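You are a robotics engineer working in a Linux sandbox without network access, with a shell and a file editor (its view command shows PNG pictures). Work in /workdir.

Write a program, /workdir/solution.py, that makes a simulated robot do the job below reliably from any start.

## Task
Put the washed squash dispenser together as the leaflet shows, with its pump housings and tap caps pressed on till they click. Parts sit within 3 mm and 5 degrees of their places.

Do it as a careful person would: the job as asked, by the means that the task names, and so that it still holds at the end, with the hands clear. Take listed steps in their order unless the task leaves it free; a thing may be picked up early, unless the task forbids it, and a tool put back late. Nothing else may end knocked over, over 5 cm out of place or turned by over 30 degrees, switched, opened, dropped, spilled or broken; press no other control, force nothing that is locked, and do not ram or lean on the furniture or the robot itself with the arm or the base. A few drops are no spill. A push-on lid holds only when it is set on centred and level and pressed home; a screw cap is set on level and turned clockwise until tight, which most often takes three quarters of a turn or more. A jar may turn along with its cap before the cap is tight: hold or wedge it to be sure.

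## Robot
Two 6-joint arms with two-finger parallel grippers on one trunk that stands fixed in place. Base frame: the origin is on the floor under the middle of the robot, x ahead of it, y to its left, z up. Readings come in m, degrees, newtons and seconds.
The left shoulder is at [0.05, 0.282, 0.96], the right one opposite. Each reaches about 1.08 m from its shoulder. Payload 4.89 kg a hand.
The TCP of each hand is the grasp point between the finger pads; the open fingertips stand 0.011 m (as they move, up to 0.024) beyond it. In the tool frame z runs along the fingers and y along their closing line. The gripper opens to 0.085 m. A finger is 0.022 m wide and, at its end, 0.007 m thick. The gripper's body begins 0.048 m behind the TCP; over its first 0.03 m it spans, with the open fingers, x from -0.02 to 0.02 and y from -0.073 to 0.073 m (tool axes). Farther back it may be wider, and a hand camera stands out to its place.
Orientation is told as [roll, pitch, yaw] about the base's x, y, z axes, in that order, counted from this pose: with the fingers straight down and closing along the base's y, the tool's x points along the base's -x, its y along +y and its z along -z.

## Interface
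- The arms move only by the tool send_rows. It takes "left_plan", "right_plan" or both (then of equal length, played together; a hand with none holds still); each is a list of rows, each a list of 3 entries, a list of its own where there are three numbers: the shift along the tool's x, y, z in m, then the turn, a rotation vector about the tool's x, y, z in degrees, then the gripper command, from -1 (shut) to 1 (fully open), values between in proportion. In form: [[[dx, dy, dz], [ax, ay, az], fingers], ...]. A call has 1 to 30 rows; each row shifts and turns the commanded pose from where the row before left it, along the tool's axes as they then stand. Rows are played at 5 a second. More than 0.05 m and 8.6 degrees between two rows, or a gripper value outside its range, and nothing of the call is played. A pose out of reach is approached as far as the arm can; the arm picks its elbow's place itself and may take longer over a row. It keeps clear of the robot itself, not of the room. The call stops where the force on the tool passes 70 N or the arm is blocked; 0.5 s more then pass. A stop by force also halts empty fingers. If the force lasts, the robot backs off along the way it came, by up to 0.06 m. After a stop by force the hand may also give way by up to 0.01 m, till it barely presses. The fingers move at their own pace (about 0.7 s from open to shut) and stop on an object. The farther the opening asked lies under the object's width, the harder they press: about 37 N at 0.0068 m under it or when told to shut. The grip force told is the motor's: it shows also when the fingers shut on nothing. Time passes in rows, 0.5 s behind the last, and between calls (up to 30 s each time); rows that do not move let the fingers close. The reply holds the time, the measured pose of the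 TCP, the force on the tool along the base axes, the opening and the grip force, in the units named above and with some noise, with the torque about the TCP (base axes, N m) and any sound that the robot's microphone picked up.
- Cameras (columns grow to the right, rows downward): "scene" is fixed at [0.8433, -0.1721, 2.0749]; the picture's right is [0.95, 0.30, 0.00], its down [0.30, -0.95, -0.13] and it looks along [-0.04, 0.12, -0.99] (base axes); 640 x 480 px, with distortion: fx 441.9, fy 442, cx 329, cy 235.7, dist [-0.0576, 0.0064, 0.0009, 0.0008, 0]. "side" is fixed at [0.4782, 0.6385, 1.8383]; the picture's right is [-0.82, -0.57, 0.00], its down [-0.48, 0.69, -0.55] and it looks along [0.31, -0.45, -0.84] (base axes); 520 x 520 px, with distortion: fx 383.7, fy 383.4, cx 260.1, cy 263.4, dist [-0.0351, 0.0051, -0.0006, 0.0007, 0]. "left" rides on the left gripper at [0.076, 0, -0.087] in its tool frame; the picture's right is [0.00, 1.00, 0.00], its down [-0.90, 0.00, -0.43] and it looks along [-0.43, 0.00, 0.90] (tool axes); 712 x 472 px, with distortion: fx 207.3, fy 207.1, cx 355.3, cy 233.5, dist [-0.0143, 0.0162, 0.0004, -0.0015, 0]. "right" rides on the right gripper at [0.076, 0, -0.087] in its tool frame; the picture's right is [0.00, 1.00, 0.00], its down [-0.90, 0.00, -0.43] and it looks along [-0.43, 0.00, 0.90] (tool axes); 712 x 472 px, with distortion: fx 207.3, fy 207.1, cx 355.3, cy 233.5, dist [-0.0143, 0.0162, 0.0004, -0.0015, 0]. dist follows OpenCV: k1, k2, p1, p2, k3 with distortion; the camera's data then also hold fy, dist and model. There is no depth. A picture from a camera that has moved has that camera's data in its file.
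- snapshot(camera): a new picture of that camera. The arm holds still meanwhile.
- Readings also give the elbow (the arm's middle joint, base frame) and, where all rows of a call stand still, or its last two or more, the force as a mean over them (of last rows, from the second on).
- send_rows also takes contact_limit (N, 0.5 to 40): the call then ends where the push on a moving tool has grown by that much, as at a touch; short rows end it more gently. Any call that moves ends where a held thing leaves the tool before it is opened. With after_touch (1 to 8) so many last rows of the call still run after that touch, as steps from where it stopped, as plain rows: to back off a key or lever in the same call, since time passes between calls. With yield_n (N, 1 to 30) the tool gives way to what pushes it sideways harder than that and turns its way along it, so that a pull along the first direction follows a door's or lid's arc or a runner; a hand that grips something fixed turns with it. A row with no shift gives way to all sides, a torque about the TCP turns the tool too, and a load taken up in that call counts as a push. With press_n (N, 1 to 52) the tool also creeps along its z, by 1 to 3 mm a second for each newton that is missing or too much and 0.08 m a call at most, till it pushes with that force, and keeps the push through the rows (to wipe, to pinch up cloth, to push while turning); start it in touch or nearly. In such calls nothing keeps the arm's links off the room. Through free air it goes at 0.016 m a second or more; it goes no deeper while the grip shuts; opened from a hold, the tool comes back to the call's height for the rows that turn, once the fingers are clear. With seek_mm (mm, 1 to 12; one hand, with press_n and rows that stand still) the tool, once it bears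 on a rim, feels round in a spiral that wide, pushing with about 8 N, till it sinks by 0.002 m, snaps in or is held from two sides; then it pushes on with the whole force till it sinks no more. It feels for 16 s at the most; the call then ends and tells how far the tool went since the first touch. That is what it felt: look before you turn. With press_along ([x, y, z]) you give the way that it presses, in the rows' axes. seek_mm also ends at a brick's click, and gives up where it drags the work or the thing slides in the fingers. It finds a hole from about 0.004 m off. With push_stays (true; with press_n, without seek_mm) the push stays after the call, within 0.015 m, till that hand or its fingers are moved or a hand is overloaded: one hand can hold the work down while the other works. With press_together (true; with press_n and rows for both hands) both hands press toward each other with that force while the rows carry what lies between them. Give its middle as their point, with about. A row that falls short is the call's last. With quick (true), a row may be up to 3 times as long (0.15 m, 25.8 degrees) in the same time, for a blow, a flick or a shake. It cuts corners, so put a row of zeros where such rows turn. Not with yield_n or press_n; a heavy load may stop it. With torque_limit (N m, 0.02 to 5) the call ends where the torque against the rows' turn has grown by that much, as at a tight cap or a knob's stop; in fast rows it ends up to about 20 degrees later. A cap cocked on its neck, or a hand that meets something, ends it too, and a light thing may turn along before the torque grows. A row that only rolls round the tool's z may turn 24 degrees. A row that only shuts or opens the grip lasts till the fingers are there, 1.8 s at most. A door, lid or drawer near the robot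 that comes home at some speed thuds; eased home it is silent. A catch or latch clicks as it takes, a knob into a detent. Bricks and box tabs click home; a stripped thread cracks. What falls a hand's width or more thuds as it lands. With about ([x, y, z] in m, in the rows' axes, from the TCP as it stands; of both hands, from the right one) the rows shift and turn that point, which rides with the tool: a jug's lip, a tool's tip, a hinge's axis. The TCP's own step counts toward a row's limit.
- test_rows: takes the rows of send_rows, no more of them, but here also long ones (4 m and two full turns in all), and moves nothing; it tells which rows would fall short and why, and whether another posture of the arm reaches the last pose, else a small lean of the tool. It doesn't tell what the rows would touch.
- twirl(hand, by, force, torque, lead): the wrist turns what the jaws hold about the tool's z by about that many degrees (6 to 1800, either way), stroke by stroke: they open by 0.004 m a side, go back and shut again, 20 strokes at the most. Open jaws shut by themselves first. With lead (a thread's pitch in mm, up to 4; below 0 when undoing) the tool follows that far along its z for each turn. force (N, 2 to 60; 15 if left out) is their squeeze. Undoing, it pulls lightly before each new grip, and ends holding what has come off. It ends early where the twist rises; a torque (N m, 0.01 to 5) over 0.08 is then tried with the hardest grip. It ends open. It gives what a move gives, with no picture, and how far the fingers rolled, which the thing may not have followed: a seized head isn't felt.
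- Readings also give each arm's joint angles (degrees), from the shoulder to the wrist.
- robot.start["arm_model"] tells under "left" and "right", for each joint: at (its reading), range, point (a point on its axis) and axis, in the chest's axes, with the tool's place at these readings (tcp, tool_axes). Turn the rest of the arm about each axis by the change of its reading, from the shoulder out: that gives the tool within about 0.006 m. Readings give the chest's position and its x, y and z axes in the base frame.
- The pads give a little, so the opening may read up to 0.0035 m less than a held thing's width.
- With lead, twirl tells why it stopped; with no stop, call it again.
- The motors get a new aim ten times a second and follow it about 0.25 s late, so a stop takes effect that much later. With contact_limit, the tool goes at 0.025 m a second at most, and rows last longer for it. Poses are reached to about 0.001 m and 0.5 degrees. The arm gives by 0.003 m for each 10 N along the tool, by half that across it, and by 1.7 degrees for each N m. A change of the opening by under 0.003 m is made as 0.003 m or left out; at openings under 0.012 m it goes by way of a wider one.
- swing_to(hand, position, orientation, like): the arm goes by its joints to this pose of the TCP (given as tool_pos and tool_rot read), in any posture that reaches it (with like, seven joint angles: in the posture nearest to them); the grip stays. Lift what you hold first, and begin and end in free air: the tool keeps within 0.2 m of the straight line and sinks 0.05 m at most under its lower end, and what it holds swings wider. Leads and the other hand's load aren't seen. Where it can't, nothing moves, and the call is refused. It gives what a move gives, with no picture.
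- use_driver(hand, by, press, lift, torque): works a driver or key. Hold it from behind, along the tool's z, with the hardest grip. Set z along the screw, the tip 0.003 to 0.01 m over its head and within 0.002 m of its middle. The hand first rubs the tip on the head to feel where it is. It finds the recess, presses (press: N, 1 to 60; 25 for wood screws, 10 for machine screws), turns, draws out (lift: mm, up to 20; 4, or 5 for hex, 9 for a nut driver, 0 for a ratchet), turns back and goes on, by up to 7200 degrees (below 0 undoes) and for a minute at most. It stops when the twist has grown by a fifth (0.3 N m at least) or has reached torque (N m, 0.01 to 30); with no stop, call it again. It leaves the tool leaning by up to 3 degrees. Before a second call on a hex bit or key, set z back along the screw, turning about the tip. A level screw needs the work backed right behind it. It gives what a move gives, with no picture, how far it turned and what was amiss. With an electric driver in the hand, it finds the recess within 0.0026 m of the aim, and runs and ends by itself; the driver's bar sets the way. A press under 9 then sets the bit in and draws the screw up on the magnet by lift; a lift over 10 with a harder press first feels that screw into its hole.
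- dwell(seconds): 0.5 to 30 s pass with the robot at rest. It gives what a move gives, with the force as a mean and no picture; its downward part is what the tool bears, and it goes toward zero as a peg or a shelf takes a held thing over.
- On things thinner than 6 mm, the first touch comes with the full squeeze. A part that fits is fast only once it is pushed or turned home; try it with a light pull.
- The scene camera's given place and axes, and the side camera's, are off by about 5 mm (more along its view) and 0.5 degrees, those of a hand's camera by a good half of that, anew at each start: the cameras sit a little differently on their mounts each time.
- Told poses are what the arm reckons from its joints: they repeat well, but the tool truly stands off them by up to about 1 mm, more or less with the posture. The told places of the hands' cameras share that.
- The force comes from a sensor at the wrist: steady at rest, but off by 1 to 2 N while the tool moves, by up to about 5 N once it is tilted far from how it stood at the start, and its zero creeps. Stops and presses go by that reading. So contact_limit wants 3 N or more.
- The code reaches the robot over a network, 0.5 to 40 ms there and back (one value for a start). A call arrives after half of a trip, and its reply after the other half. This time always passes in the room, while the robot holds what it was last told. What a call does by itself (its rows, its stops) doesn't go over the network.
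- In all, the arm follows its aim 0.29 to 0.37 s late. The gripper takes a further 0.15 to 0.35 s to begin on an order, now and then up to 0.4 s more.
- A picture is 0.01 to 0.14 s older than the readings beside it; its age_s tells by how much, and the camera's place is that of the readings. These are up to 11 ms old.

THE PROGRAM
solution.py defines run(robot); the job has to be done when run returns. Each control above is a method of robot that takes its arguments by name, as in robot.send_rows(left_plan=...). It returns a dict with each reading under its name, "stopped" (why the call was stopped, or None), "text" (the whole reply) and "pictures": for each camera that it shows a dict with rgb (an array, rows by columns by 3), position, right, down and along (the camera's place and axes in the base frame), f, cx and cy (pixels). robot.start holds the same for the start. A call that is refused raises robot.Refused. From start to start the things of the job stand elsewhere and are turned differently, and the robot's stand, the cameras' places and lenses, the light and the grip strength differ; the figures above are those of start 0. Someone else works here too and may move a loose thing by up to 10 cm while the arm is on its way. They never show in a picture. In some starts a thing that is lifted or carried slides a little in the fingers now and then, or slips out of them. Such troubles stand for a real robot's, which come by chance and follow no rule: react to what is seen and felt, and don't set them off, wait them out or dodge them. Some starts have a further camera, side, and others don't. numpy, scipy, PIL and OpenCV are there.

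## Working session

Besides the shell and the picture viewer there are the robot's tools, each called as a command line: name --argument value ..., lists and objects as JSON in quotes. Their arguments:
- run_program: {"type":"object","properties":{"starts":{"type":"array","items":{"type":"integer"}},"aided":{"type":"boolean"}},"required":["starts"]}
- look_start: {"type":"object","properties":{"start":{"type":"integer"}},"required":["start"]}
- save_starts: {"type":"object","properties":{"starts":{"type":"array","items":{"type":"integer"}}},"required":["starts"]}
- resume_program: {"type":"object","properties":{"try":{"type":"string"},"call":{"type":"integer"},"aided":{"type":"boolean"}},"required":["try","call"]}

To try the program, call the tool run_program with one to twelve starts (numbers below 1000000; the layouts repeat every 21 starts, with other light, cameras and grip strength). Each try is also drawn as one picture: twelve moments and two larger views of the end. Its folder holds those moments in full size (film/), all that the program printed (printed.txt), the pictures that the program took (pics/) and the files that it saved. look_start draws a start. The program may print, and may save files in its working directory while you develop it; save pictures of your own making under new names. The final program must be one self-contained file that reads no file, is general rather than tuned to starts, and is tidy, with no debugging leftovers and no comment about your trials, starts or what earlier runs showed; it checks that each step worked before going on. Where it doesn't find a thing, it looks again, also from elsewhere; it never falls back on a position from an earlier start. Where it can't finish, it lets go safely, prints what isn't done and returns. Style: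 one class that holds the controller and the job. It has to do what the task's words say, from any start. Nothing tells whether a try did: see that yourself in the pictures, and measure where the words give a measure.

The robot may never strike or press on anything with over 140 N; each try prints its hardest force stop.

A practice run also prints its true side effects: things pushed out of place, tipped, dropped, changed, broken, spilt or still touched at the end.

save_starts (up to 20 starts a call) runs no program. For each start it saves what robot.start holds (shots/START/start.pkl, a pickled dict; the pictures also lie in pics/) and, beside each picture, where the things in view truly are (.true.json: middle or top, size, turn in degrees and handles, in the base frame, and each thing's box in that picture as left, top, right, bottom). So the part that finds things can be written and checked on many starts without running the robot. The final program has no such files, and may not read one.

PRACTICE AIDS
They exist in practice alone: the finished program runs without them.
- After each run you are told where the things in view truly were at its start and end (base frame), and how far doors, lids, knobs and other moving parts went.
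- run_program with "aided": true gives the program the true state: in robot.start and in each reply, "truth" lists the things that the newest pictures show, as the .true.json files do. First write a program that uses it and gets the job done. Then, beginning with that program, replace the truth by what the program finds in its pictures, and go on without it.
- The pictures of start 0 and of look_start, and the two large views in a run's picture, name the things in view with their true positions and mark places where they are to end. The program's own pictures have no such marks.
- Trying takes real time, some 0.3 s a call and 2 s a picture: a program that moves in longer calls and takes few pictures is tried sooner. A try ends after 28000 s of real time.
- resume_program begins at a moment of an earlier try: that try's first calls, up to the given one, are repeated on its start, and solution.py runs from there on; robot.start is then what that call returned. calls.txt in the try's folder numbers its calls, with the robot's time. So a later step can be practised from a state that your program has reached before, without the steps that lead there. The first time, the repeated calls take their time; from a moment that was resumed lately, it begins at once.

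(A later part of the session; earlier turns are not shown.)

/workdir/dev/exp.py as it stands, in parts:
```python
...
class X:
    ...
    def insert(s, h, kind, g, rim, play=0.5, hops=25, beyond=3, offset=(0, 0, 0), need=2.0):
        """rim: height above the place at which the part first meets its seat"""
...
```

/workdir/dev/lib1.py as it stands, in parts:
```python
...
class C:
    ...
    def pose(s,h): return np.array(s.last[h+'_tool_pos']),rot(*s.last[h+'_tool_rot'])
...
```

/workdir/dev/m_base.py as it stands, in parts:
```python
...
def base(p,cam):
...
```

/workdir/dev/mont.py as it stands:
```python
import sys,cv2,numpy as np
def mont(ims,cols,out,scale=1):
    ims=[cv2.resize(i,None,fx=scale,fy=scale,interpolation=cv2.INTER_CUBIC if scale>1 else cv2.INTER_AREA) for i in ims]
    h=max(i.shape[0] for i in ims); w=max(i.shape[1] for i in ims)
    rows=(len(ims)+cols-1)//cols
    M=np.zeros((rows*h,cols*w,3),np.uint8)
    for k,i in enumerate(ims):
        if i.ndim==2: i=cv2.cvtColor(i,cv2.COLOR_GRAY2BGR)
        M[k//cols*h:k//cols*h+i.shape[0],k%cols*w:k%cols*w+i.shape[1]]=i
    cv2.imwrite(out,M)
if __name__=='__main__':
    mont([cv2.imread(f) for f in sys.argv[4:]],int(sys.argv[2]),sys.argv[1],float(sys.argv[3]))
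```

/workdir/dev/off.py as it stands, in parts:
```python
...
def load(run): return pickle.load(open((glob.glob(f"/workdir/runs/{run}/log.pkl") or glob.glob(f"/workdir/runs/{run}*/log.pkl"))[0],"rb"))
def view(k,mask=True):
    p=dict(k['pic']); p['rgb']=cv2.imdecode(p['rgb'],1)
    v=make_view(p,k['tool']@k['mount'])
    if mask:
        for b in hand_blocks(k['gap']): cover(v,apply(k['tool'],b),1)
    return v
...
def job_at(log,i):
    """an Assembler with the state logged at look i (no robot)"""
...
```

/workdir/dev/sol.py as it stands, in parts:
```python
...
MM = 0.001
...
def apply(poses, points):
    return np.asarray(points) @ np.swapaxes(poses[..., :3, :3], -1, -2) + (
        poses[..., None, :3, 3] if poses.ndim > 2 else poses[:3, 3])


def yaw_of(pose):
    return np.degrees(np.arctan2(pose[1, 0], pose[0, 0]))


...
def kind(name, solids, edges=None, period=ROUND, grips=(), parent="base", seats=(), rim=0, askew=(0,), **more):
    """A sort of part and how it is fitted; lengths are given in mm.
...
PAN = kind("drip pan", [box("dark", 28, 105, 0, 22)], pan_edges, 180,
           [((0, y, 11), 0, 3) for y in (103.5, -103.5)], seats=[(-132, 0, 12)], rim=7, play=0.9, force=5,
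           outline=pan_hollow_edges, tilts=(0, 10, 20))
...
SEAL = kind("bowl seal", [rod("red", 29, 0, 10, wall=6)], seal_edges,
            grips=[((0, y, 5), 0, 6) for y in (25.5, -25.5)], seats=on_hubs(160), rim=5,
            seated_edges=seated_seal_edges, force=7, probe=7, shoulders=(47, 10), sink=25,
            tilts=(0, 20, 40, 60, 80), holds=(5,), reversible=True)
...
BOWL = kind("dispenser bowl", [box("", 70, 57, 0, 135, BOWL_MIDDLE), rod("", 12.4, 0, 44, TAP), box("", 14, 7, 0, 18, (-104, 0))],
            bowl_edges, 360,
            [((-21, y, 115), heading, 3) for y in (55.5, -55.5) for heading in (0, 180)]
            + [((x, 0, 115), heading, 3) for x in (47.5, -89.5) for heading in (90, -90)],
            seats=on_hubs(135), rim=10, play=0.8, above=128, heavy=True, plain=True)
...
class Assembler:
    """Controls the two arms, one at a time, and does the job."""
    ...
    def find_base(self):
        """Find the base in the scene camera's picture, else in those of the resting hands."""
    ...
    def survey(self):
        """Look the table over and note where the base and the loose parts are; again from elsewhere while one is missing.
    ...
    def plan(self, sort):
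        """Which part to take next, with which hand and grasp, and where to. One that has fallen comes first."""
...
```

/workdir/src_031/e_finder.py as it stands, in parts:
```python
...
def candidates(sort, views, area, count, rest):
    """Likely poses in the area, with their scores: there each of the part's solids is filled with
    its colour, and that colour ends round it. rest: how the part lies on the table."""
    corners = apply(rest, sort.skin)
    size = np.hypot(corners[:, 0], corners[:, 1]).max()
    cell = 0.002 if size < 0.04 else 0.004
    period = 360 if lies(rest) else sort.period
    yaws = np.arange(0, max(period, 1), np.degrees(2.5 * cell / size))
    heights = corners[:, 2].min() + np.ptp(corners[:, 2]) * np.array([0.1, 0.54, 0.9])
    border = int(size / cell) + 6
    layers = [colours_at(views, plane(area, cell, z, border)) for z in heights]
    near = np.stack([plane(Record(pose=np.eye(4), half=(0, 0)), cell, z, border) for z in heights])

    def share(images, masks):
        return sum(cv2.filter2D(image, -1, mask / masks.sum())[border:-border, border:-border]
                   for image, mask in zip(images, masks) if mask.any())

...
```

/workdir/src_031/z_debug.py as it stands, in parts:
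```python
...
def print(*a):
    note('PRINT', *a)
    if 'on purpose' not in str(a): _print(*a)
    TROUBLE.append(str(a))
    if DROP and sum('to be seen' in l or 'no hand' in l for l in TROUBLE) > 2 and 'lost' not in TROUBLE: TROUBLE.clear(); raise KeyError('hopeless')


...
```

```bash
cd /workdir && sed -i 's/np.array(\[0.1, 0.54, 0.9\])/np.array([0.07, 0.54, 0.9])/' src/e_finder.py && ./build.sh && cat > dev/smoke.py <<'E'
"""offline check: base in the scene pictures, first surveys of a batch, a plan for every kind"""
import sys; sys.path.insert(0,'/workdir/dev')
from off import *
out=[]
for f in sorted(glob.glob('/workdir/shots/*/start.pkl'))[::3]:
    start=pickle.load(open(f,'rb'))
    j=Assembler(Record(start=start,snapshot=lambda camera:start)); j.find_base(); out.append(np.r_[j.base.pose[:2,3]/MM,yaw_of(j.base.pose)].round())
print(np.array(out).tolist())
for run in sys.argv[1:]:
    log=load(run); j=job_at(log,0); j.parts=[]; j.handled=None; ks=[k for k in log[:8]]
    j.views_over=lambda *a:[view(k) for k in ks]
    j.survey(); T=[t for k in ks for t in k['truth']]
    print(run,len(j.parts),j.surveys-1,max(min(np.hypot(*(t['centre'][:2]-apply(p.pose,[-0.045*(p.kind is BOWL),0,0])[:2])) for t in T if t['name']==p.kind.name) for p in j.parts if any(t['name']==p.kind.name for t in T) and p.kind.name not in('pump housing','tap cap'))/MM, [round(j.plan(s).cost,1) for s in (PAN,SEAL,BOWL)])
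E
OMP_NUM_THREADS=1 python3 dev/smoke.py 030_start42 030_start56 030_start53 030_start59
```

```text
[[954.0, -0.0, 0.0], [902.0, 5.0, 0.0], [748.0, -516.0, -45.0], [900.0, -1.0, 0.0], [905.0, 111.0, -0.0], [905.0, -41.0, 0.0], [905.0, 54.0, -0.0]]
030_start42 21 1 1.637636511689761 [np.float64(1.8), np.float64(5.2), np.float64(1.9)]
030_start56 21 1 2.1869075256060135 [np.float64(1.4), np.float64(4.8), np.float64(1.3)]
030_start53 20 3 1.4593673198541366 [np.float64(2.7), np.float64(6.3), np.float64(1.6)]
030_start59 21 1 1.243970663710171 [np.float64(1.3), np.float64(5.0), np.float64(1.6)]
```

```bash
cd /workdir; wc -l src/*.py; cat runs/030_start53/notes.txt | head -40
```

```text
   269 src/a_geometry.py
   203 src/b_outlines.py
   155 src/c_parts.py
   125 src/d_cameras.py
   277 src/e_finder.py
   856 src/f_job.py
   249 src/z_debug.py
  2134 total
   fit camera_mount 0.89/174 d [-0.2 -1.1 3.6] [-0.1 0. 0.3]
   fit camera_mount 0.87/161 d [ 1.6 -1.6 -7.1] [ 0.1 0. -0. ]
   find base 0.43@911,-18,-0
   find dispenser bowl 0.69@916,230,-0 0.65@1039,-244,-2
   find bowl lid 0.77@983,-451,129 0.77@987,437,75
   find drip pan 0.68@651,-39,18
   find drip grid 0.79@648,281,4
   find pump housing 0.69@834,-265,-0 0.62@822,356,-0
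   find spray tube 0.44@642,-356,-0 0.37@641,-305,-0
   find rack 0.66@640,-332,-0
   find bowl seal 0.80@662,451,-0 0.75@829,533,-0
   find tap cap 0.84@727,166,-0 0.77@630,-430,-0
   find impeller 0.80@729,-204,-0 0.70@772,-396,-0
   find tap piston 0.44@737,-458,-0 0.34@772,-343,-0
   find pump bush 0.62@836,-347,-0 0.54@747,-540,-0
   find spray tube 0.04@588,-445,-0
   find tap piston 0.34@772,-343,-0
   find dispenser bowl 0.86@916,230,-1 0.66@1039,-244,-2
   find bowl lid 0.87@988,437,75 0.83@982,-451,129
   find drip pan 0.71@651,-40,18
   find drip grid 0.63@649,281,4
   find pump housing 0.67@834,-265,-0 0.66@822,356,-0
   find spray tube 0.55@641,-307,-0 0.51@642,-357,-0
   find rack 0.75@640,-332,-0
   find bowl seal 0.81@662,451,-0 0.79@829,533,-0
   find tap cap 0.83@727,166,-0 0.75@630,-430,-0
   find impeller 0.79@729,-204,-0 0.70@772,-396,-0
   find tap piston 0.36@772,-343,-0 0.35@737,-458,-0
   find pump bush 0.59@835,-347,-0 0.59@746,-540,-0
== #37 t=94 drip pan left cost 2.7 lean 40 w3 from [628.1  61.8 775.7] roll -25 to [ 759.  -104.   788.4] roll 153  0.1s
   look 16 
   fit look_before 0.71/65 d [-1.5 0.4 0.1] [-0. 0. -0.2]
== #40 t=122 drip pan left cost 2.2 lean 40 w3 from [627.   61.9 775.7] roll -25 to [ 759.  -104.   788.4] roll 153  0.0s
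   route 28 rows 0.4s
   grip 2.9 36.1N
   look 17 truth-est [ 1. -0. -1.] tilt 1 yaw 0
   fit fitted 0.96/65 d [-0.1 -0. -0.7] [-0.3 0.1 0. ]
   look 18 truth-est [-1. -0. -1.] tilt 0 yaw 0
   fit fitted 0.38/26 d [-0.8 -0.1 -0.6] [-0.2 0.1 -1. ]
   look 19 truth-est [-1.  0. -0.] tilt 0 yaw 0
```

```bash
cd /workdir; cat dev/smoke.py; cat dev/off.py
```

```text
"""offline check: base in the scene pictures, first surveys of a batch, a plan for every kind"""
import sys; sys.path.insert(0,'/workdir/dev')
from off import *
out=[]
for f in sorted(glob.glob('/workdir/shots/*/start.pkl'))[::3]:
    start=pickle.load(open(f,'rb'))
    j=Assembler(Record(start=start,snapshot=lambda camera:start)); j.find_base(); out.append(np.r_[j.base.pose[:2,3]/MM,yaw_of(j.base.pose)].round())
print(np.array(out).tolist())
for run in sys.argv[1:]:
    log=load(run); j=job_at(log,0); j.parts=[]; j.handled=None; ks=[k for k in log[:8]]
    j.views_over=lambda *a:[view(k) for k in ks]
    j.survey(); T=[t for k in ks for t in k['truth']]
    print(run,len(j.parts),j.surveys-1,max(min(np.hypot(*(t['centre'][:2]-apply(p.pose,[-0.045*(p.kind is BOWL),0,0])[:2])) for t in T if t['name']==p.kind.name) for p in j.parts if any(t['name']==p.kind.name for t in T) and p.kind.name not in('pump housing','tap cap'))/MM, [round(j.plan(s).cost,1) for s in (PAN,SEAL,BOWL)])
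import sys,pickle,glob,time
sys.path.insert(0,'/workdir/dev')
import sol
from sol import *
from mont import mont
np.set_printoptions(precision=1,suppress=True,linewidth=200)
def load(run): return pickle.load(open((glob.glob(f"/workdir/runs/{run}/log.pkl") or glob.glob(f"/workdir/runs/{run}*/log.pkl"))[0],"rb"))
def view(k,mask=True):
    p=dict(k['pic']); p['rgb']=cv2.imdecode(p['rgb'],1)
    v=make_view(p,k['tool']@k['mount'])
    if mask:
        for b in hand_blocks(k['gap']): cover(v,apply(k['tool'],b),1)
    return v
def show(pose): return f"{pose[:3,3]/MM} {Rotation.from_matrix(pose[:3,:3]).as_euler('xyz',degrees=True)}"
def blank(base):
    j=Assembler.__new__(Assembler); j.base=Record(kind=BASE,pose=base.copy(),seat=None); j.parts=[]; j.load=None; j.surveys=0; j.hand='left'; j.grasps_failed=[]; j.doubted=[]; j.vacated=[]
    return j
def draw(v,edges,pose,s=3,box=None,gamma=0.7):
    pts=[project(v,apply(pose,e[0]*MM)) for e in edges(apply(inverse(pose),v.pose[:3,3])/MM) if len(e[0])]
    P=np.vstack(pts)
    x0,y0=np.maximum(P.min(0)-15,0).astype(int); x1,y1=np.minimum(P.max(0)+15,v.rgb.shape[1::-1]).astype(int)
    if box: x0,y0,x1,y1=box
    im=cv2.resize(v.rgb[y0:y1,x0:x1,::-1],None,fx=s,fy=s,interpolation=cv2.INTER_CUBIC)
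    im=(255*(im/255.)**gamma).astype(np.uint8)
    fr=sample(v.free,P,cv2.INTER_NEAREST)
    for p,f in zip(P,fr): cv2.circle(im,(int((p[0]-x0+.5)*s),int((p[1]-y0+.5)*s)),1,(0,255,0) if f else (255,0,255),-1)
    return im
def surveys(pattern):
    for d in sorted(glob.glob(f'/workdir/runs/{pattern}/log.pkl')):
        log=pickle.load(open(d,'rb')); group=[]
        for i,k in enumerate(log+[dict(tag='')]):
            if 'survey' in k['tag'] and len(group)<8: group.append(i)
            elif group:
                yield d.split('/')[-2],log,group; group=[i] if 'survey' in k['tag'] else []
KINDS={s.name:s for s in SEARCH_ORDER}
def logs(pattern):
    for d in sorted(glob.glob(f'/workdir/runs/{pattern}/log.pkl')): yield d.split('/')[-2],pickle.load(open(d,'rb'))
def sit_views(pattern):
    for run,log in logs(pattern):
        last=None
        for i,k in enumerate(log):
            if k['load']: last=k
            if 'sits' in k['tag'] and i+1<len(log) and 'sits' in log[i+1]['tag'] and not k.get('done'):
                log[i+1]['done']=1; name=last['load'][0]; mid=(k['tool'][:3,3]+log[i+1]['tool'][:3,3])/2
                pose=min([p for n,p,s in k['parts'] if s and n==name],key=lambda p:np.hypot(*(p-last['tool']@last['load'][1])[:2,3]))
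                t=[t for t in k['truth'] or [] if t['name']==name]
                t=min(t,key=lambda t:np.hypot(*(t['centre'][:2]-pose[:2,3]))) if t else None
                if t and np.hypot(*(t['centre'][:2]-pose[:2,3]))>0.06: t=None
                yield run,i,KINDS[name],pose,[view(k),view(log[i+1])],t
def sheet(ims,n,size=300):
    out=[]
    for im in ims:
        s=size/max(im.shape[:2]); im=cv2.resize(im,None,fx=s,fy=s,interpolation=cv2.INTER_AREA); c=np.zeros((size,size,3),np.uint8); c[:im.shape[0],:im.shape[1]]=im[:size,:size]; out.append(c)
    out+=[out[0]*0]*(-len(out)%n)
    cv2.imwrite('/tmp/m.png',np.vstack([np.hstack(out[i:i+n]) for i in range(0,len(out),n)]))
def hand_views(pattern):
    """run, index, kind, grasp, view, pose as gripped (first estimate), truth, number of the look since the grip"""
    for run,log in logs(pattern):
        n=0
        for i,k in enumerate(log):
            if not k['load']: continue
            name,held=k['load']; sort=KINDS[name]
            if 'take' in k['tag'].split('/'): n,held0=0,held
            else: n+=1
            g=min(sort.grasps,key=lambda g:apart(g.tool,inverse(held0))+angle_between(g.tool,inverse(held0))/1000)
            pose=k['tool']@held0; mid=apply(pose,[-0.045*(sort is BOWL),0,0])
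            t=[t for t in k['truth'] or [] if t['name']==name and np.linalg.norm(np.array(t['centre'])-mid)<0.08]
            yield run,i,sort,g,view(k),pose,(t[0] if t else None),n
def job_at(log,i):
    """an Assembler with the state logged at look i (no robot)"""
    k=log[i]; j=blank(k['base']); j.hand=k['hand']; j.base.seat=None; j.clicked=False; j.surveys=1
    j.parts=[Record(kind=KINDS[n],pose=p,seat=None) for n,p,s in k['parts']]
    for sort in dict.fromkeys(id(s) for s in LEAFLET_ORDER):
        for part,(_,_,seated) in zip(j.parts,k['parts']):
            if seated and id(part.kind)==sort: part.seat=min(j.free_seats(part.kind),key=lambda seat:apart(seat.parent.pose@seat.place,part.pose))
    j.reply={}
    for h in SIDE:
        tool=k['tool'] if h==j.hand else frame([0.42,0.3*SIDE[h],1.02],FINGERS_DOWN)
        j.reply.update({h+'_tool_pos':tool[:3,3],h+'_tool_rot':Rotation.from_matrix(tool[:3,:3]@FINGERS_DOWN).as_euler('xyz',degrees=True),h+'_finger_gap':k['gap']})
    j.fingers=k['gap']; j.aim=k['tool']
    if k['load']:
        sort=KINDS[k['load'][0]]; held=k['load'][1]
        g=min(sort.grasps,key=lambda g:apart(g.tool,inverse(held))+angle_between(g.tool,inverse(held))/1000)
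        j.load=Record(part=[p for p in j.parts if p.kind is sort and not p.seat][0],grasp=g,held=held); j.fingers=0
    return j
```

```bash
cd /workdir; cat src/a_geometry.py src/b_outlines.py
```

```text
"""Puts the squash dispenser together in the leaflet's order.

Each part is found with the hand cameras, gripped with the fingers leaning, measured in the hand,
lowered on to its seat by touch and checked there before the next one is fetched.
"""
from contextlib import contextmanager, suppress
from itertools import product
from types import SimpleNamespace as Record

import cv2
import numpy as np
from scipy.sparse import coo_matrix
from scipy.sparse.csgraph import dijkstra
from scipy.spatial import cKDTree
from scipy.spatial.transform import Rotation

MM = 0.001
UP = np.array([0.0, 0.0, 1.0])
TABLE = 0.74
SIDE = {"left": 1, "right": -1}

# ---------------------------------------------------------------- poses


def frame(position=(0, 0, 0), rotation=None):
    pose = np.eye(4)
    pose[:3, 3] = position
    if rotation is not None:
        pose[:3, :3] = rotation
    return pose


def turn(axes, degrees):
    return Rotation.from_euler(axes, degrees, degrees=True).as_matrix()


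def spin(vector):
    return Rotation.from_rotvec(vector, degrees=True).as_matrix()


def spin_of(rotation):
    return Rotation.from_matrix(rotation).as_rotvec(degrees=True)


def upright(position=(0, 0, 0), yaw=0.0):
    return frame(position, turn("z", yaw))


def shifted(poses, shift):
    poses = poses.copy()
    poses[..., :3, 3] += shift
    return poses


def inverse(pose):
    return np.linalg.inv(pose)


def apply(poses, points):
    return np.asarray(points) @ np.swapaxes(poses[..., :3, :3], -1, -2) + (
        poses[..., None, :3, 3] if poses.ndim > 2 else poses[:3, 3])


def yaw_of(pose):
    return np.degrees(np.arctan2(pose[1, 0], pose[0, 0]))


def tilt_of(poses):
    return np.degrees(np.arccos(np.clip(poses[..., 2, 2], -1, 1)))


def lies(pose):
    """Whether a part at this pose is on its side."""
    return tilt_of(pose) > 45


def apart(first, second):
    return np.linalg.norm(first[..., :3, 3] - second[..., :3, 3], axis=-1)


def angle_between(first, second):
    trace = (first[..., :3, :3] * second[..., :3, :3]).sum((-1, -2))
    return np.degrees(np.arccos(np.clip((trace - 1) / 2, -1, 1)))


# ---------------------------------------------------------------- arm and hand
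# A posture is: pan (degrees), how far the forearm's end is out and up from the shoulder (m),
# and the wrist's pitch, swing and roll (degrees).

FINGERS_DOWN = np.diag([-1.0, 1.0, -1.0])
UPPER_ARM, FOREARM, WRIST_ASIDE, WRIST_AHEAD, HAND = 0.425, 0.392, 0.134, 0.1, 0.242
STRETCH = UPPER_ARM + FOREARM
OPEN = 0.085
CAMERA_MOUNT = frame([0.0764, 0, -0.0868], turn("y", -25.57) @ turn("z", 90))


def leaning(heading, lean):
    """Tool axes with the camera towards the heading, the fingers leaning that way and closing level."""
    return turn("yz", [-lean, heading]) @ FINGERS_DOWN @ turn("z", 180)


def shoulder(hand):
    return np.array([0.06, 0.42 * SIDE[hand], 0.96])


def posture_for(hand, poses):
    x, y, z = (poses[..., :3, i] for i in range(3))
    wrist = poses[..., :3, 3] - HAND * z - shoulder(hand)
    radius = np.maximum(np.hypot(wrist[..., 0], wrist[..., 1]), WRIST_ASIDE)
    pan = np.arctan2(wrist[..., 1], wrist[..., 0]) + SIDE[hand] * np.arcsin(WRIST_ASIDE / radius)
    ahead = np.stack([np.cos(pan), np.sin(pan), 0 * pan], -1)
    left = np.cross(UP, ahead)
    axis = np.cross(z, left)
    axis /= np.linalg.norm(axis, axis=-1, keepdims=True) + 1e-9
    wrist = wrist - WRIST_AHEAD * axis
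    pitch = np.arctan2(axis[..., 2], (axis * ahead).sum(-1))
    swing = np.arcsin(np.clip((z * left).sum(-1), -1, 1))
    roll = np.arctan2((axis * y).sum(-1), -(axis * x).sum(-1))
    return np.stack([np.degrees(pan), (wrist * ahead).sum(-1), wrist[..., 2], *np.degrees([pitch, swing, roll])], -1)


def arm_at(hand, postures):
    """Tool poses for postures, and the corners of the arm from the elbow to the wrist."""
    pan, out, up, pitch, swing, roll = np.moveaxis(postures[..., None], -2, 0)
    pan, pitch, swing, roll = np.radians([pan, pitch, swing, roll])
    ahead = np.concatenate([np.cos(pan), np.sin(pan), 0 * pan], -1)
    left = np.cross(UP, ahead)
    span = np.hypot(out, up)
    lift = np.arctan2(out, up) - np.arccos(np.clip((span**2 + UPPER_ARM**2 - FOREARM**2) / (2 * span * UPPER_ARM), -1, 1))
    elbow = shoulder(hand) + UPPER_ARM * (ahead * np.sin(lift) + UP * np.cos(lift))
    first = shoulder(hand) + out * ahead + up * UP
    second = first - SIDE[hand] * WRIST_ASIDE * left
    axis = ahead * np.cos(pitch) + UP * np.sin(pitch)
    third = second + WRIST_AHEAD * axis
    z = (ahead * np.sin(pitch) - UP * np.cos(pitch)) * np.cos(swing) + left * np.sin(swing)
    x = -axis * np.cos(roll) - np.cross(z, axis) * np.sin(roll)
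    poses = np.zeros(z.shape[:-1] + (4, 4))
    poses[..., :3, :] = np.stack([x, np.cross(z, x), z, third + HAND * z], -1)
    poses[..., 3, 3] = 1
    return poses, np.stack([elbow, first, second, third], -2)


def strain(postures, spare=1.0):
    """The cost of postures that come near the arm's limits; endless where less than the spare is left."""
    pan, out, up, pitch, swing, roll = np.moveaxis(postures, -1, 0)
    room = np.stack([(STRETCH - 0.002 - np.hypot(out, up)) / 0.008, (out - 0.12) / 0.02, (70 - np.abs(pan)) / 3,
                     (65 - np.abs(pitch - 20)) / 3, (66 - np.abs(swing)) / 3, (169 - np.abs(roll)) / 3], -1)
    return np.where(room.min(-1) < spare, np.inf, (np.clip(1 - room / 6, 0, 1) ** 2).sum(-1))


def raised(posture, height):
    """The posture with the wrist that much higher, drawn in as far as the arm's length asks."""
    pan, out, up, *wrist = posture
    up = min(up + height, 0.9 * STRETCH)
    return np.array([pan, min(out, np.sqrt((STRETCH - 0.01) ** 2 - up**2)), up, *wrist])


def routes(start, end):
    """Postures to pass from start to end: arched more and more, then also drawn in or with the pan on its own."""
    arches = sorted(product((0, 0.05, 0.1, 0.16, 0.23, 0.3), repeat=2), key=sum)
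    ends = [(raised(start, first), raised(end, last)) for first, last in arches]
    yield from ends
    for scale, (a, b) in product(([1, 0.75, 1, 1, 1, 1], [1, 0.5, 1, 1, 1, 1]), ends):
        yield a, a * scale, b * scale, b
    for a, b in ends:
        yield a, np.r_[a[0], b[1:]], b
        yield a, np.r_[b[0], a[1:]], b


def through(hand, postures, step):
    """Postures a row apart on the straight legs between these ones."""
    path = []
    for start, end in zip(postures, postures[1:]):
        poses = arm_at(hand, np.linspace(start, end, 21))[0]
        rows = 20 * max(apart(poses[1:], poses[:-1]).max() / step, angle_between(poses[1:], poses[:-1]).max() / 8)
        path.extend(np.linspace(start, end, int(rows) + 2)[1:])


def swivel(hand, start, end):
    """How the tool turns between two poses, the way round that the wrist allows: by how many degrees about
    the vertical, and by which rotation vector of its own."""
    pan, *_, roll = posture_for(hand, end) - posture_for(hand, start)
    yaw = np.degrees(np.arctan2(end[1, 1], end[0, 1]) - np.arctan2(start[1, 1], start[0, 1]))
    yaw += 360 * round((pan - roll - yaw) / 360)
    return yaw, spin_of(start[:3, :3].T @ turn("z", -yaw) @ end[:3, :3])


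def cheapest_chain(pairs, weights, count):
    """The nodes on the cheapest way from the first of so many to the second; none where they aren't joined."""
    usable = np.isfinite(weights)
    graph = coo_matrix((weights[usable], tuple(pairs[usable].T)), (count, count))
    before = dijkstra(graph, directed=False, indices=1, return_predecessors=True)[1]
    chain = [0]
    while chain[-1] > 1 or len(chain) == 1:
        chain.append(before[chain[-1]])
    return chain if chain[-1] == 1 else []


def fingertip(gap):
    """How far the fingertips stand beyond the TCP at this opening."""
    return np.sqrt(0.0575**2 - (gap / 2 - 0.0055) ** 2) - 0.033


def pinch(point, heading, lean, gap):
    """The tool's pose with the point under the pads and the lowest finger corner level with it."""
    axes = leaning(heading, lean)
    edge = axes @ [-0.009 * np.clip(lean / 45, -1, 1), 0, fingertip(gap)]
    corner = axes @ [-0.011 * np.sign(lean), 0, fingertip(gap)]
    return frame(np.array(point) - [edge[0], edge[1], corner[2]], axes)


def hand_blocks(gap):
    """Convex pieces that cover the gripper as its own camera sees it (tool axes)."""
    y, tip = gap / 2 / MM, fingertip(gap) / MM
    outlines = [(12, [(y, tip), (y + 8, tip), (y + 8, tip - 38), (y, tip - 38)]),
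                (8, [(y + 6, tip - 6), (y + 14, tip - 12), (y + 15, tip - 38), (y + 28, tip - 46), (y + 6, tip - 50)]),
                (19, [(y + 1, tip - 42), (y + 13, tip - 38), (y + 16, tip - 46), (20, -80), (5, -75)]),
                (14, [(y + 18, tip - 46), (y + 31, tip - 45), (max(y + 30, 60), -75), (y + 18, -75)]),
                (20, [(0, -48), (24, -48), (30, -75), (0, -75)])]
    return [np.array([(x, side * b, c) for x in (-half, half) for b, c in points]) * MM
            for half, points in outlines for side in (-1, 1)]


def finger_balls(gap):
    """Balls (x, y, z, radius in tool axes) that fill the two fingers."""
    y, tip = gap / 2 / MM, fingertip(gap) / MM
    balls = [(x, y + 4, tip - back, 4) for x in (-7.5, 7.5) for back in (3.5, 14, 25, 36)]
    balls += [(0, y + 6, tip - 15, 8), (0, y + 8, tip - 30, 9)]
    return np.array([(x, side * b, c, r) for x, b, c, r in balls for side in (-1, 1)]) * MM


def body_balls(gap):
    """Balls that fill the rest of the hand: knuckles, palm, camera and shaft."""
    y, tip = gap / 2 / MM, fingertip(gap) / MM
    pairs = [(x, b, c, r) for x in (-8, 8) for b, c, r in
             ((y + 10, tip - 48, 11), (y + 24, tip - 51, 9), (max(y + 20, 48), -72, 12), (32, -74, 14), (12, -62, 14))]
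    pairs += [(x, 10, c, 13) for x in (-49, -36) for c in (-90, -108)] + [(0, 12, -105, 34)]
    middle = [(81, 0, -97, 22), (55, 0, -112, 16), (0, 0, -135, 41), (0, 0, -170, 44), (0, 0, -205, 52)]
    return np.array([(x, side * b, c, r) for x, b, c, r in pairs for side in (-1, 1)] + middle) * MM


# ---------------------------------------------------------------- solids (mm, in the part's frame)


def box(colour, half_x, half_y, low, high, at=(0, 0), radius=0, wall=np.inf):
    return Record(colour=colour, centre=np.array([*at, (low + high) / 2]) * MM, radius=radius * MM, wall=wall * MM,
                  half=np.array([half_x, half_y, (high - low) / 2]) * MM)


def rod(colour, radius, low, high, at=(0, 0), wall=np.inf):
    return box(colour, 0, 0, low, high, at, radius, wall)


def distance(solid, points):
    """Signed distance from points to a solid."""
    x, y, z = np.moveaxis(np.abs(points - solid.centre) - solid.half, -1, 0)
    flat = np.hypot(np.maximum(x, 0), np.maximum(y, 0)) + np.minimum(np.maximum(x, y), 0) - solid.radius
    flat = np.maximum(flat, -flat - solid.wall)
    return np.hypot(np.maximum(flat, 0), np.maximum(z, 0)) + np.minimum(np.maximum(flat, z), 0)


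def skin(solid, spacing=0.03):
    """Points that are spread over a solid, its corners included."""
    x, y, z = (np.linspace(-half, half, int(np.ceil(2 * half / spacing)) + 1) for half in solid.half)
    if solid.radius:
        angles = np.linspace(0, 2 * np.pi, 12, endpoint=False)
        return solid.centre + [(solid.radius * np.cos(a), solid.radius * np.sin(a), c) for a in angles for c in z]
    return solid.centre + list(product(x, y, z))


# ---------------------------------------------------------------- outlines (mm, in the part's frame)
# An edge is (points, tangents, outward directions, channel); eye is the camera's place.

HUBS = (63, -63)
TAP = (-128, 0)
BOWL_MIDDLE = (-21, 0)


def ring(radius, z, colour, inward=False, at=(0, 0), keep=None):
    angle = np.linspace(0, 2 * np.pi, int(np.clip(2.5 * radius, 20, 64)), endpoint=False)
    out = np.c_[np.cos(angle), np.sin(angle), 0 * angle]
    points = np.array([*at, z]) + radius * out
    chosen = np.ones(len(out), bool) if keep is None else keep(points, -out if inward else out)
    return points[chosen], np.cross(UP, out)[chosen], (-out if inward else out)[chosen], colour


def stroke(a, b, out, colour, count=16):
    a, b = np.array(a, float), np.array(b, float)
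    along = np.linspace(0.08, 0.92, count)[:, None]
    return (a + (b - a) * along, np.tile((b - a) / np.linalg.norm(b - a), (count, 1)),
            np.tile(np.array(out, float), (count, 1)), colour)


def facing(eye, wanted=True):
    return lambda points, out: (((eye - points) * out).sum(1) > 0) == wanted


def flanks(eye, radius, low, high, colour, at=(0, 0)):
    """The two straight sides of a cylinder's silhouette."""
    away = eye[:2] - at
    if np.linalg.norm(away) * (high - low) < 4 * np.linalg.norm(eye - [*at, high]) or np.linalg.norm(away) < 1.5 * radius:
        return []
    edges = []
    for side in (-1, 1):
        angle = np.arctan2(away[1], away[0]) + side * np.arccos(radius / np.linalg.norm(away))
        out = np.array([np.cos(angle), np.sin(angle), 0])
        foot = np.array([*at, 0]) + radius * out
        edges.append(stroke(foot + low * UP, foot + high * UP, out, colour, 6))
    return edges


def drum(eye, radius, low, high, colour):
    return [ring(radius, high, colour, keep=facing(eye, eye[2] < high)),
            ring(radius, low, colour, keep=facing(eye, eye[2] > low))] + flanks(eye, radius, low, high, colour)


def slab(eye, half_x, half_y, low, high, colour, centre=0.0):
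    edges = []
    for out, along in (((1, 0), (0, 1)), ((-1, 0), (0, 1)), ((0, 1), (1, 0)), ((0, -1), (1, 0))):
        middle = np.array(out) * (half_x, half_y) + (centre, 0)
        reach = np.array(along) * (half_x, half_y)
        z = low if (eye[:2] - middle) @ out > 0 else high
        edges.append(stroke([*(middle - reach), z], [*(middle + reach), z], [*out, 0], colour,
                            int(8 + reach.sum() / 4)))
    return edges


def offset(edges, eye, shift):
    return [(points + shift, *rest) for points, *rest in edges(eye - shift)]


def clear_of(eye, edges, radius, low, high, colour):
    """The edges without what a drum hides of them, and without what is lost against it in its own colour."""
    kept = []
    for points, tangents, outs, shade in edges:
        rays = points - eye
        first, last = np.clip(np.sort((np.array([low, high]) - eye[2]) / rays[:, 2:]), 0, 2 if shade == colour else 0.99).T
        nearest = np.clip(-rays[:, :2] @ eye[:2] / (rays[:, :2] ** 2).sum(1), first, last)
        clear = (first == last) | (np.hypot(*(eye[:2] + nearest[:, None] * rays[:, :2]).T) > radius)
        kept.append((points[clear], tangents[clear], outs[clear], shade))
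    return kept


def drums(*sections, mouths=()):
    """The outline from any side of one drum, or two on one axis, with the mouths (radius, z) of their bores."""
    def edges(eye):
        found = [drum(eye, *section) for section in sections]
        if len(sections) > 1:
            found = [clear_of(eye, own, *other) for own, other in zip(found, sections[::-1])]
        return sum(found, []) + [ring(radius, z, sections[0][3], True) for radius, z in mouths
                                 if (eye[2] - z if z else -eye[2]) > 0.6 * np.hypot(*eye[:2])]
    return edges


def seal_edges(eye):
    near, far = (9, 0.5) if eye[2] > 5 else (0.5, 9)
    return drum(eye, 29, 0.5, 9.3, "red") + [ring(23.1, near, "red", True, keep=facing(eye, False)),
                                             ring(23.1, far, "red", True, keep=facing(eye))]


def seated_seal_edges(eye):
    return clear_of(eye, drum(eye, 29.2, 0.5, 9.3, "red"), 24, 10, 30, "light")


def bush_edges(eye):
    return [ring(5.95, 14, "white"), ring(3.2, 14, "white", True)]


def shaded_bush_edges(eye):
    return [ring(6, 14, "any"), ring(3.6, 0, "any", True)]


def seated_bush_edges(eye):
    return [ring(5.95, 14, "any"), ring(3.8, 14, "white", True)]


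def impeller_edges(eye):
    return drum(eye, 17.9, 0, 6.5, "dark")


def housing_edges(eye):
    return drum(eye, 25.3, 0.3, 27.3, "blue") + [ring(6.3, 40, "blue", True)]


def tube_edges(eye):
    return [ring(6, 64, "white"), ring(3.8, 64, "white", True)] + flanks(eye, 6, 20, 60, "white")


def piston_edges(eye):
    return ([ring(5.9, 44, "white", keep=facing(eye, False)), ring(6.8, 0.5, "red", keep=facing(eye))]
            + flanks(eye, 6, 24, 44, "white") + flanks(eye, 6.8, 0, 22, "red"))


def cap_edges(eye):
    return drum(eye, 16.8, 0, 24, "dark") + drum(eye, 9.7, 24, 30, "red")


def pan_edges(eye):
    return slab(eye, 28, 105, 0.5, 21.7, "dark")


def pan_hollow_edges(eye):
    floor = [edge for edge in slab(eye, 25, 102, 2, 2, "light") if (edge[0][0] - eye) @ edge[2][0] > 0.15 * eye[2]]
    return slab(eye, 24.6, 101.7, 22, 22, "any") + floor


def grid_edges(eye):
    return slab(eye, 23.5, 100.5, 0, 17, "steel")


def grid_top_edges(eye):
    return slab(eye, 23.5, 100.5, 17, 17, "steel")


def lid_edges(eye):
    return slab(eye, 71.7, 58.7, 7.7, 10, "dark")


def tap_edges(eye):
    return [ring(12.3, 44, "white", at=TAP), ring(7.5, 44, "white", True, at=TAP)]


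def filled_tap_edges(eye):
    return [ring(12.3, 44, "white", at=TAP)] + flanks(eye, 12.3, 24, 44, "white", TAP)


def rim_edges(eye):
    return slab(eye, 70.2, 56.7, 134.7, 134.7, "white", BOWL_MIDDLE[0])


def bowl_edges(eye):
    return [ring(35, 9.7, "light", keep=facing(eye, False)), ring(29.6, 9.7, "light", True)] + tap_edges(eye) + rim_edges(eye)


def base_edges(eye, housings=()):
    """housings: the sides (y) of the hubs that a housing hides."""
    edges = []
    for y in HUBS:
        edges += offset(housing_edges, eye, [0, y, 159.5]) if y in housings else [ring(21.8, 163, "light", at=(0, y))]
    if eye[0] < 50:
        edges.append(stroke([55.4, -115, 133.5], [55.4, 115, 133.5], [1, 0, 0], "dark", 30))
    z = 0 if eye[0] < -171 else 10
    if eye[0] < -80:
        edges.append(stroke([-171.4, -128, z], [-171.4, 128, z], [-1, 0, 0], "dark", 30))
    for side in (-1, 1):
        if side * eye[1] < 120:
            edges.append(stroke([-85, side * 129, 139], [45, side * 129, 139], [0, side, 0], "dark", 20))
        if eye[0] < -100:
            z = 0 if side * eye[1] > 130 else 10
            edges.append(stroke([-171, side * 130.4, z], [-105, side * 130.4, z], [0, side, 0], "dark", 10))
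    return edges


# Straight edges of one open finger and the palm: two ends, the outward direction and the number of samples.
GRIPPER_LINES = [
    ((12.09, -71.54, -59.43), (12.11, -73.58, -43.15), (0.7, -0.7, -0.1), 16),
    ((-11.56, -59.94, -55.39), (-11.58, -61.69, -41.83), (-0.5, 0.8, 0.1), 12),
    ((17.04, -39.35, -54.9), (16.9, -30.83, -64.94), (0.2, -0.7, -0.6), 12),
    ((16.66, -30.55, -46.85), (16.7, -21.04, -57.95), (0.0, 0.8, 0.7), 12),
    ((-9.12, -41.9, 3.91), (-9.94, -42.29, -25.84), (-0.4, 0.9, 0.0), 12),
    ((7.1, -42.06, 10.6), (-6.6, -42.23, 10.95), (0.0, 0.9, 0.4), 6),
    ((11.85, -47.55, 7.58), (10.74, -42.38, 8.99), (0.8, 0.0, 0.6), 5),
    ((7.38, -55.86, -10.14), (7.2, -56.02, -21.95), (0.6, -0.8, 0.0), 6),
    ((7.48, -66.29, -32.35), (6.66, -61.72, -29.75), (0.7, -0.2, 0.7), 6),
    ((10.01, -14.39, -47.32), (9.82, -8.0, -47.19), (0.5, 0.0, 0.9), 6),
    ((9.91, -6.28, -47.7), (9.72, -1.28, -48.94), (0.4, 0.2, 0.9), 5),
]


def gripper_edges(eye):
    return [stroke(*(np.array(line[:3]) * [1, side, 1]), "dark", line[3]) for line in GRIPPER_LINES for side in (-1, 1)]
```

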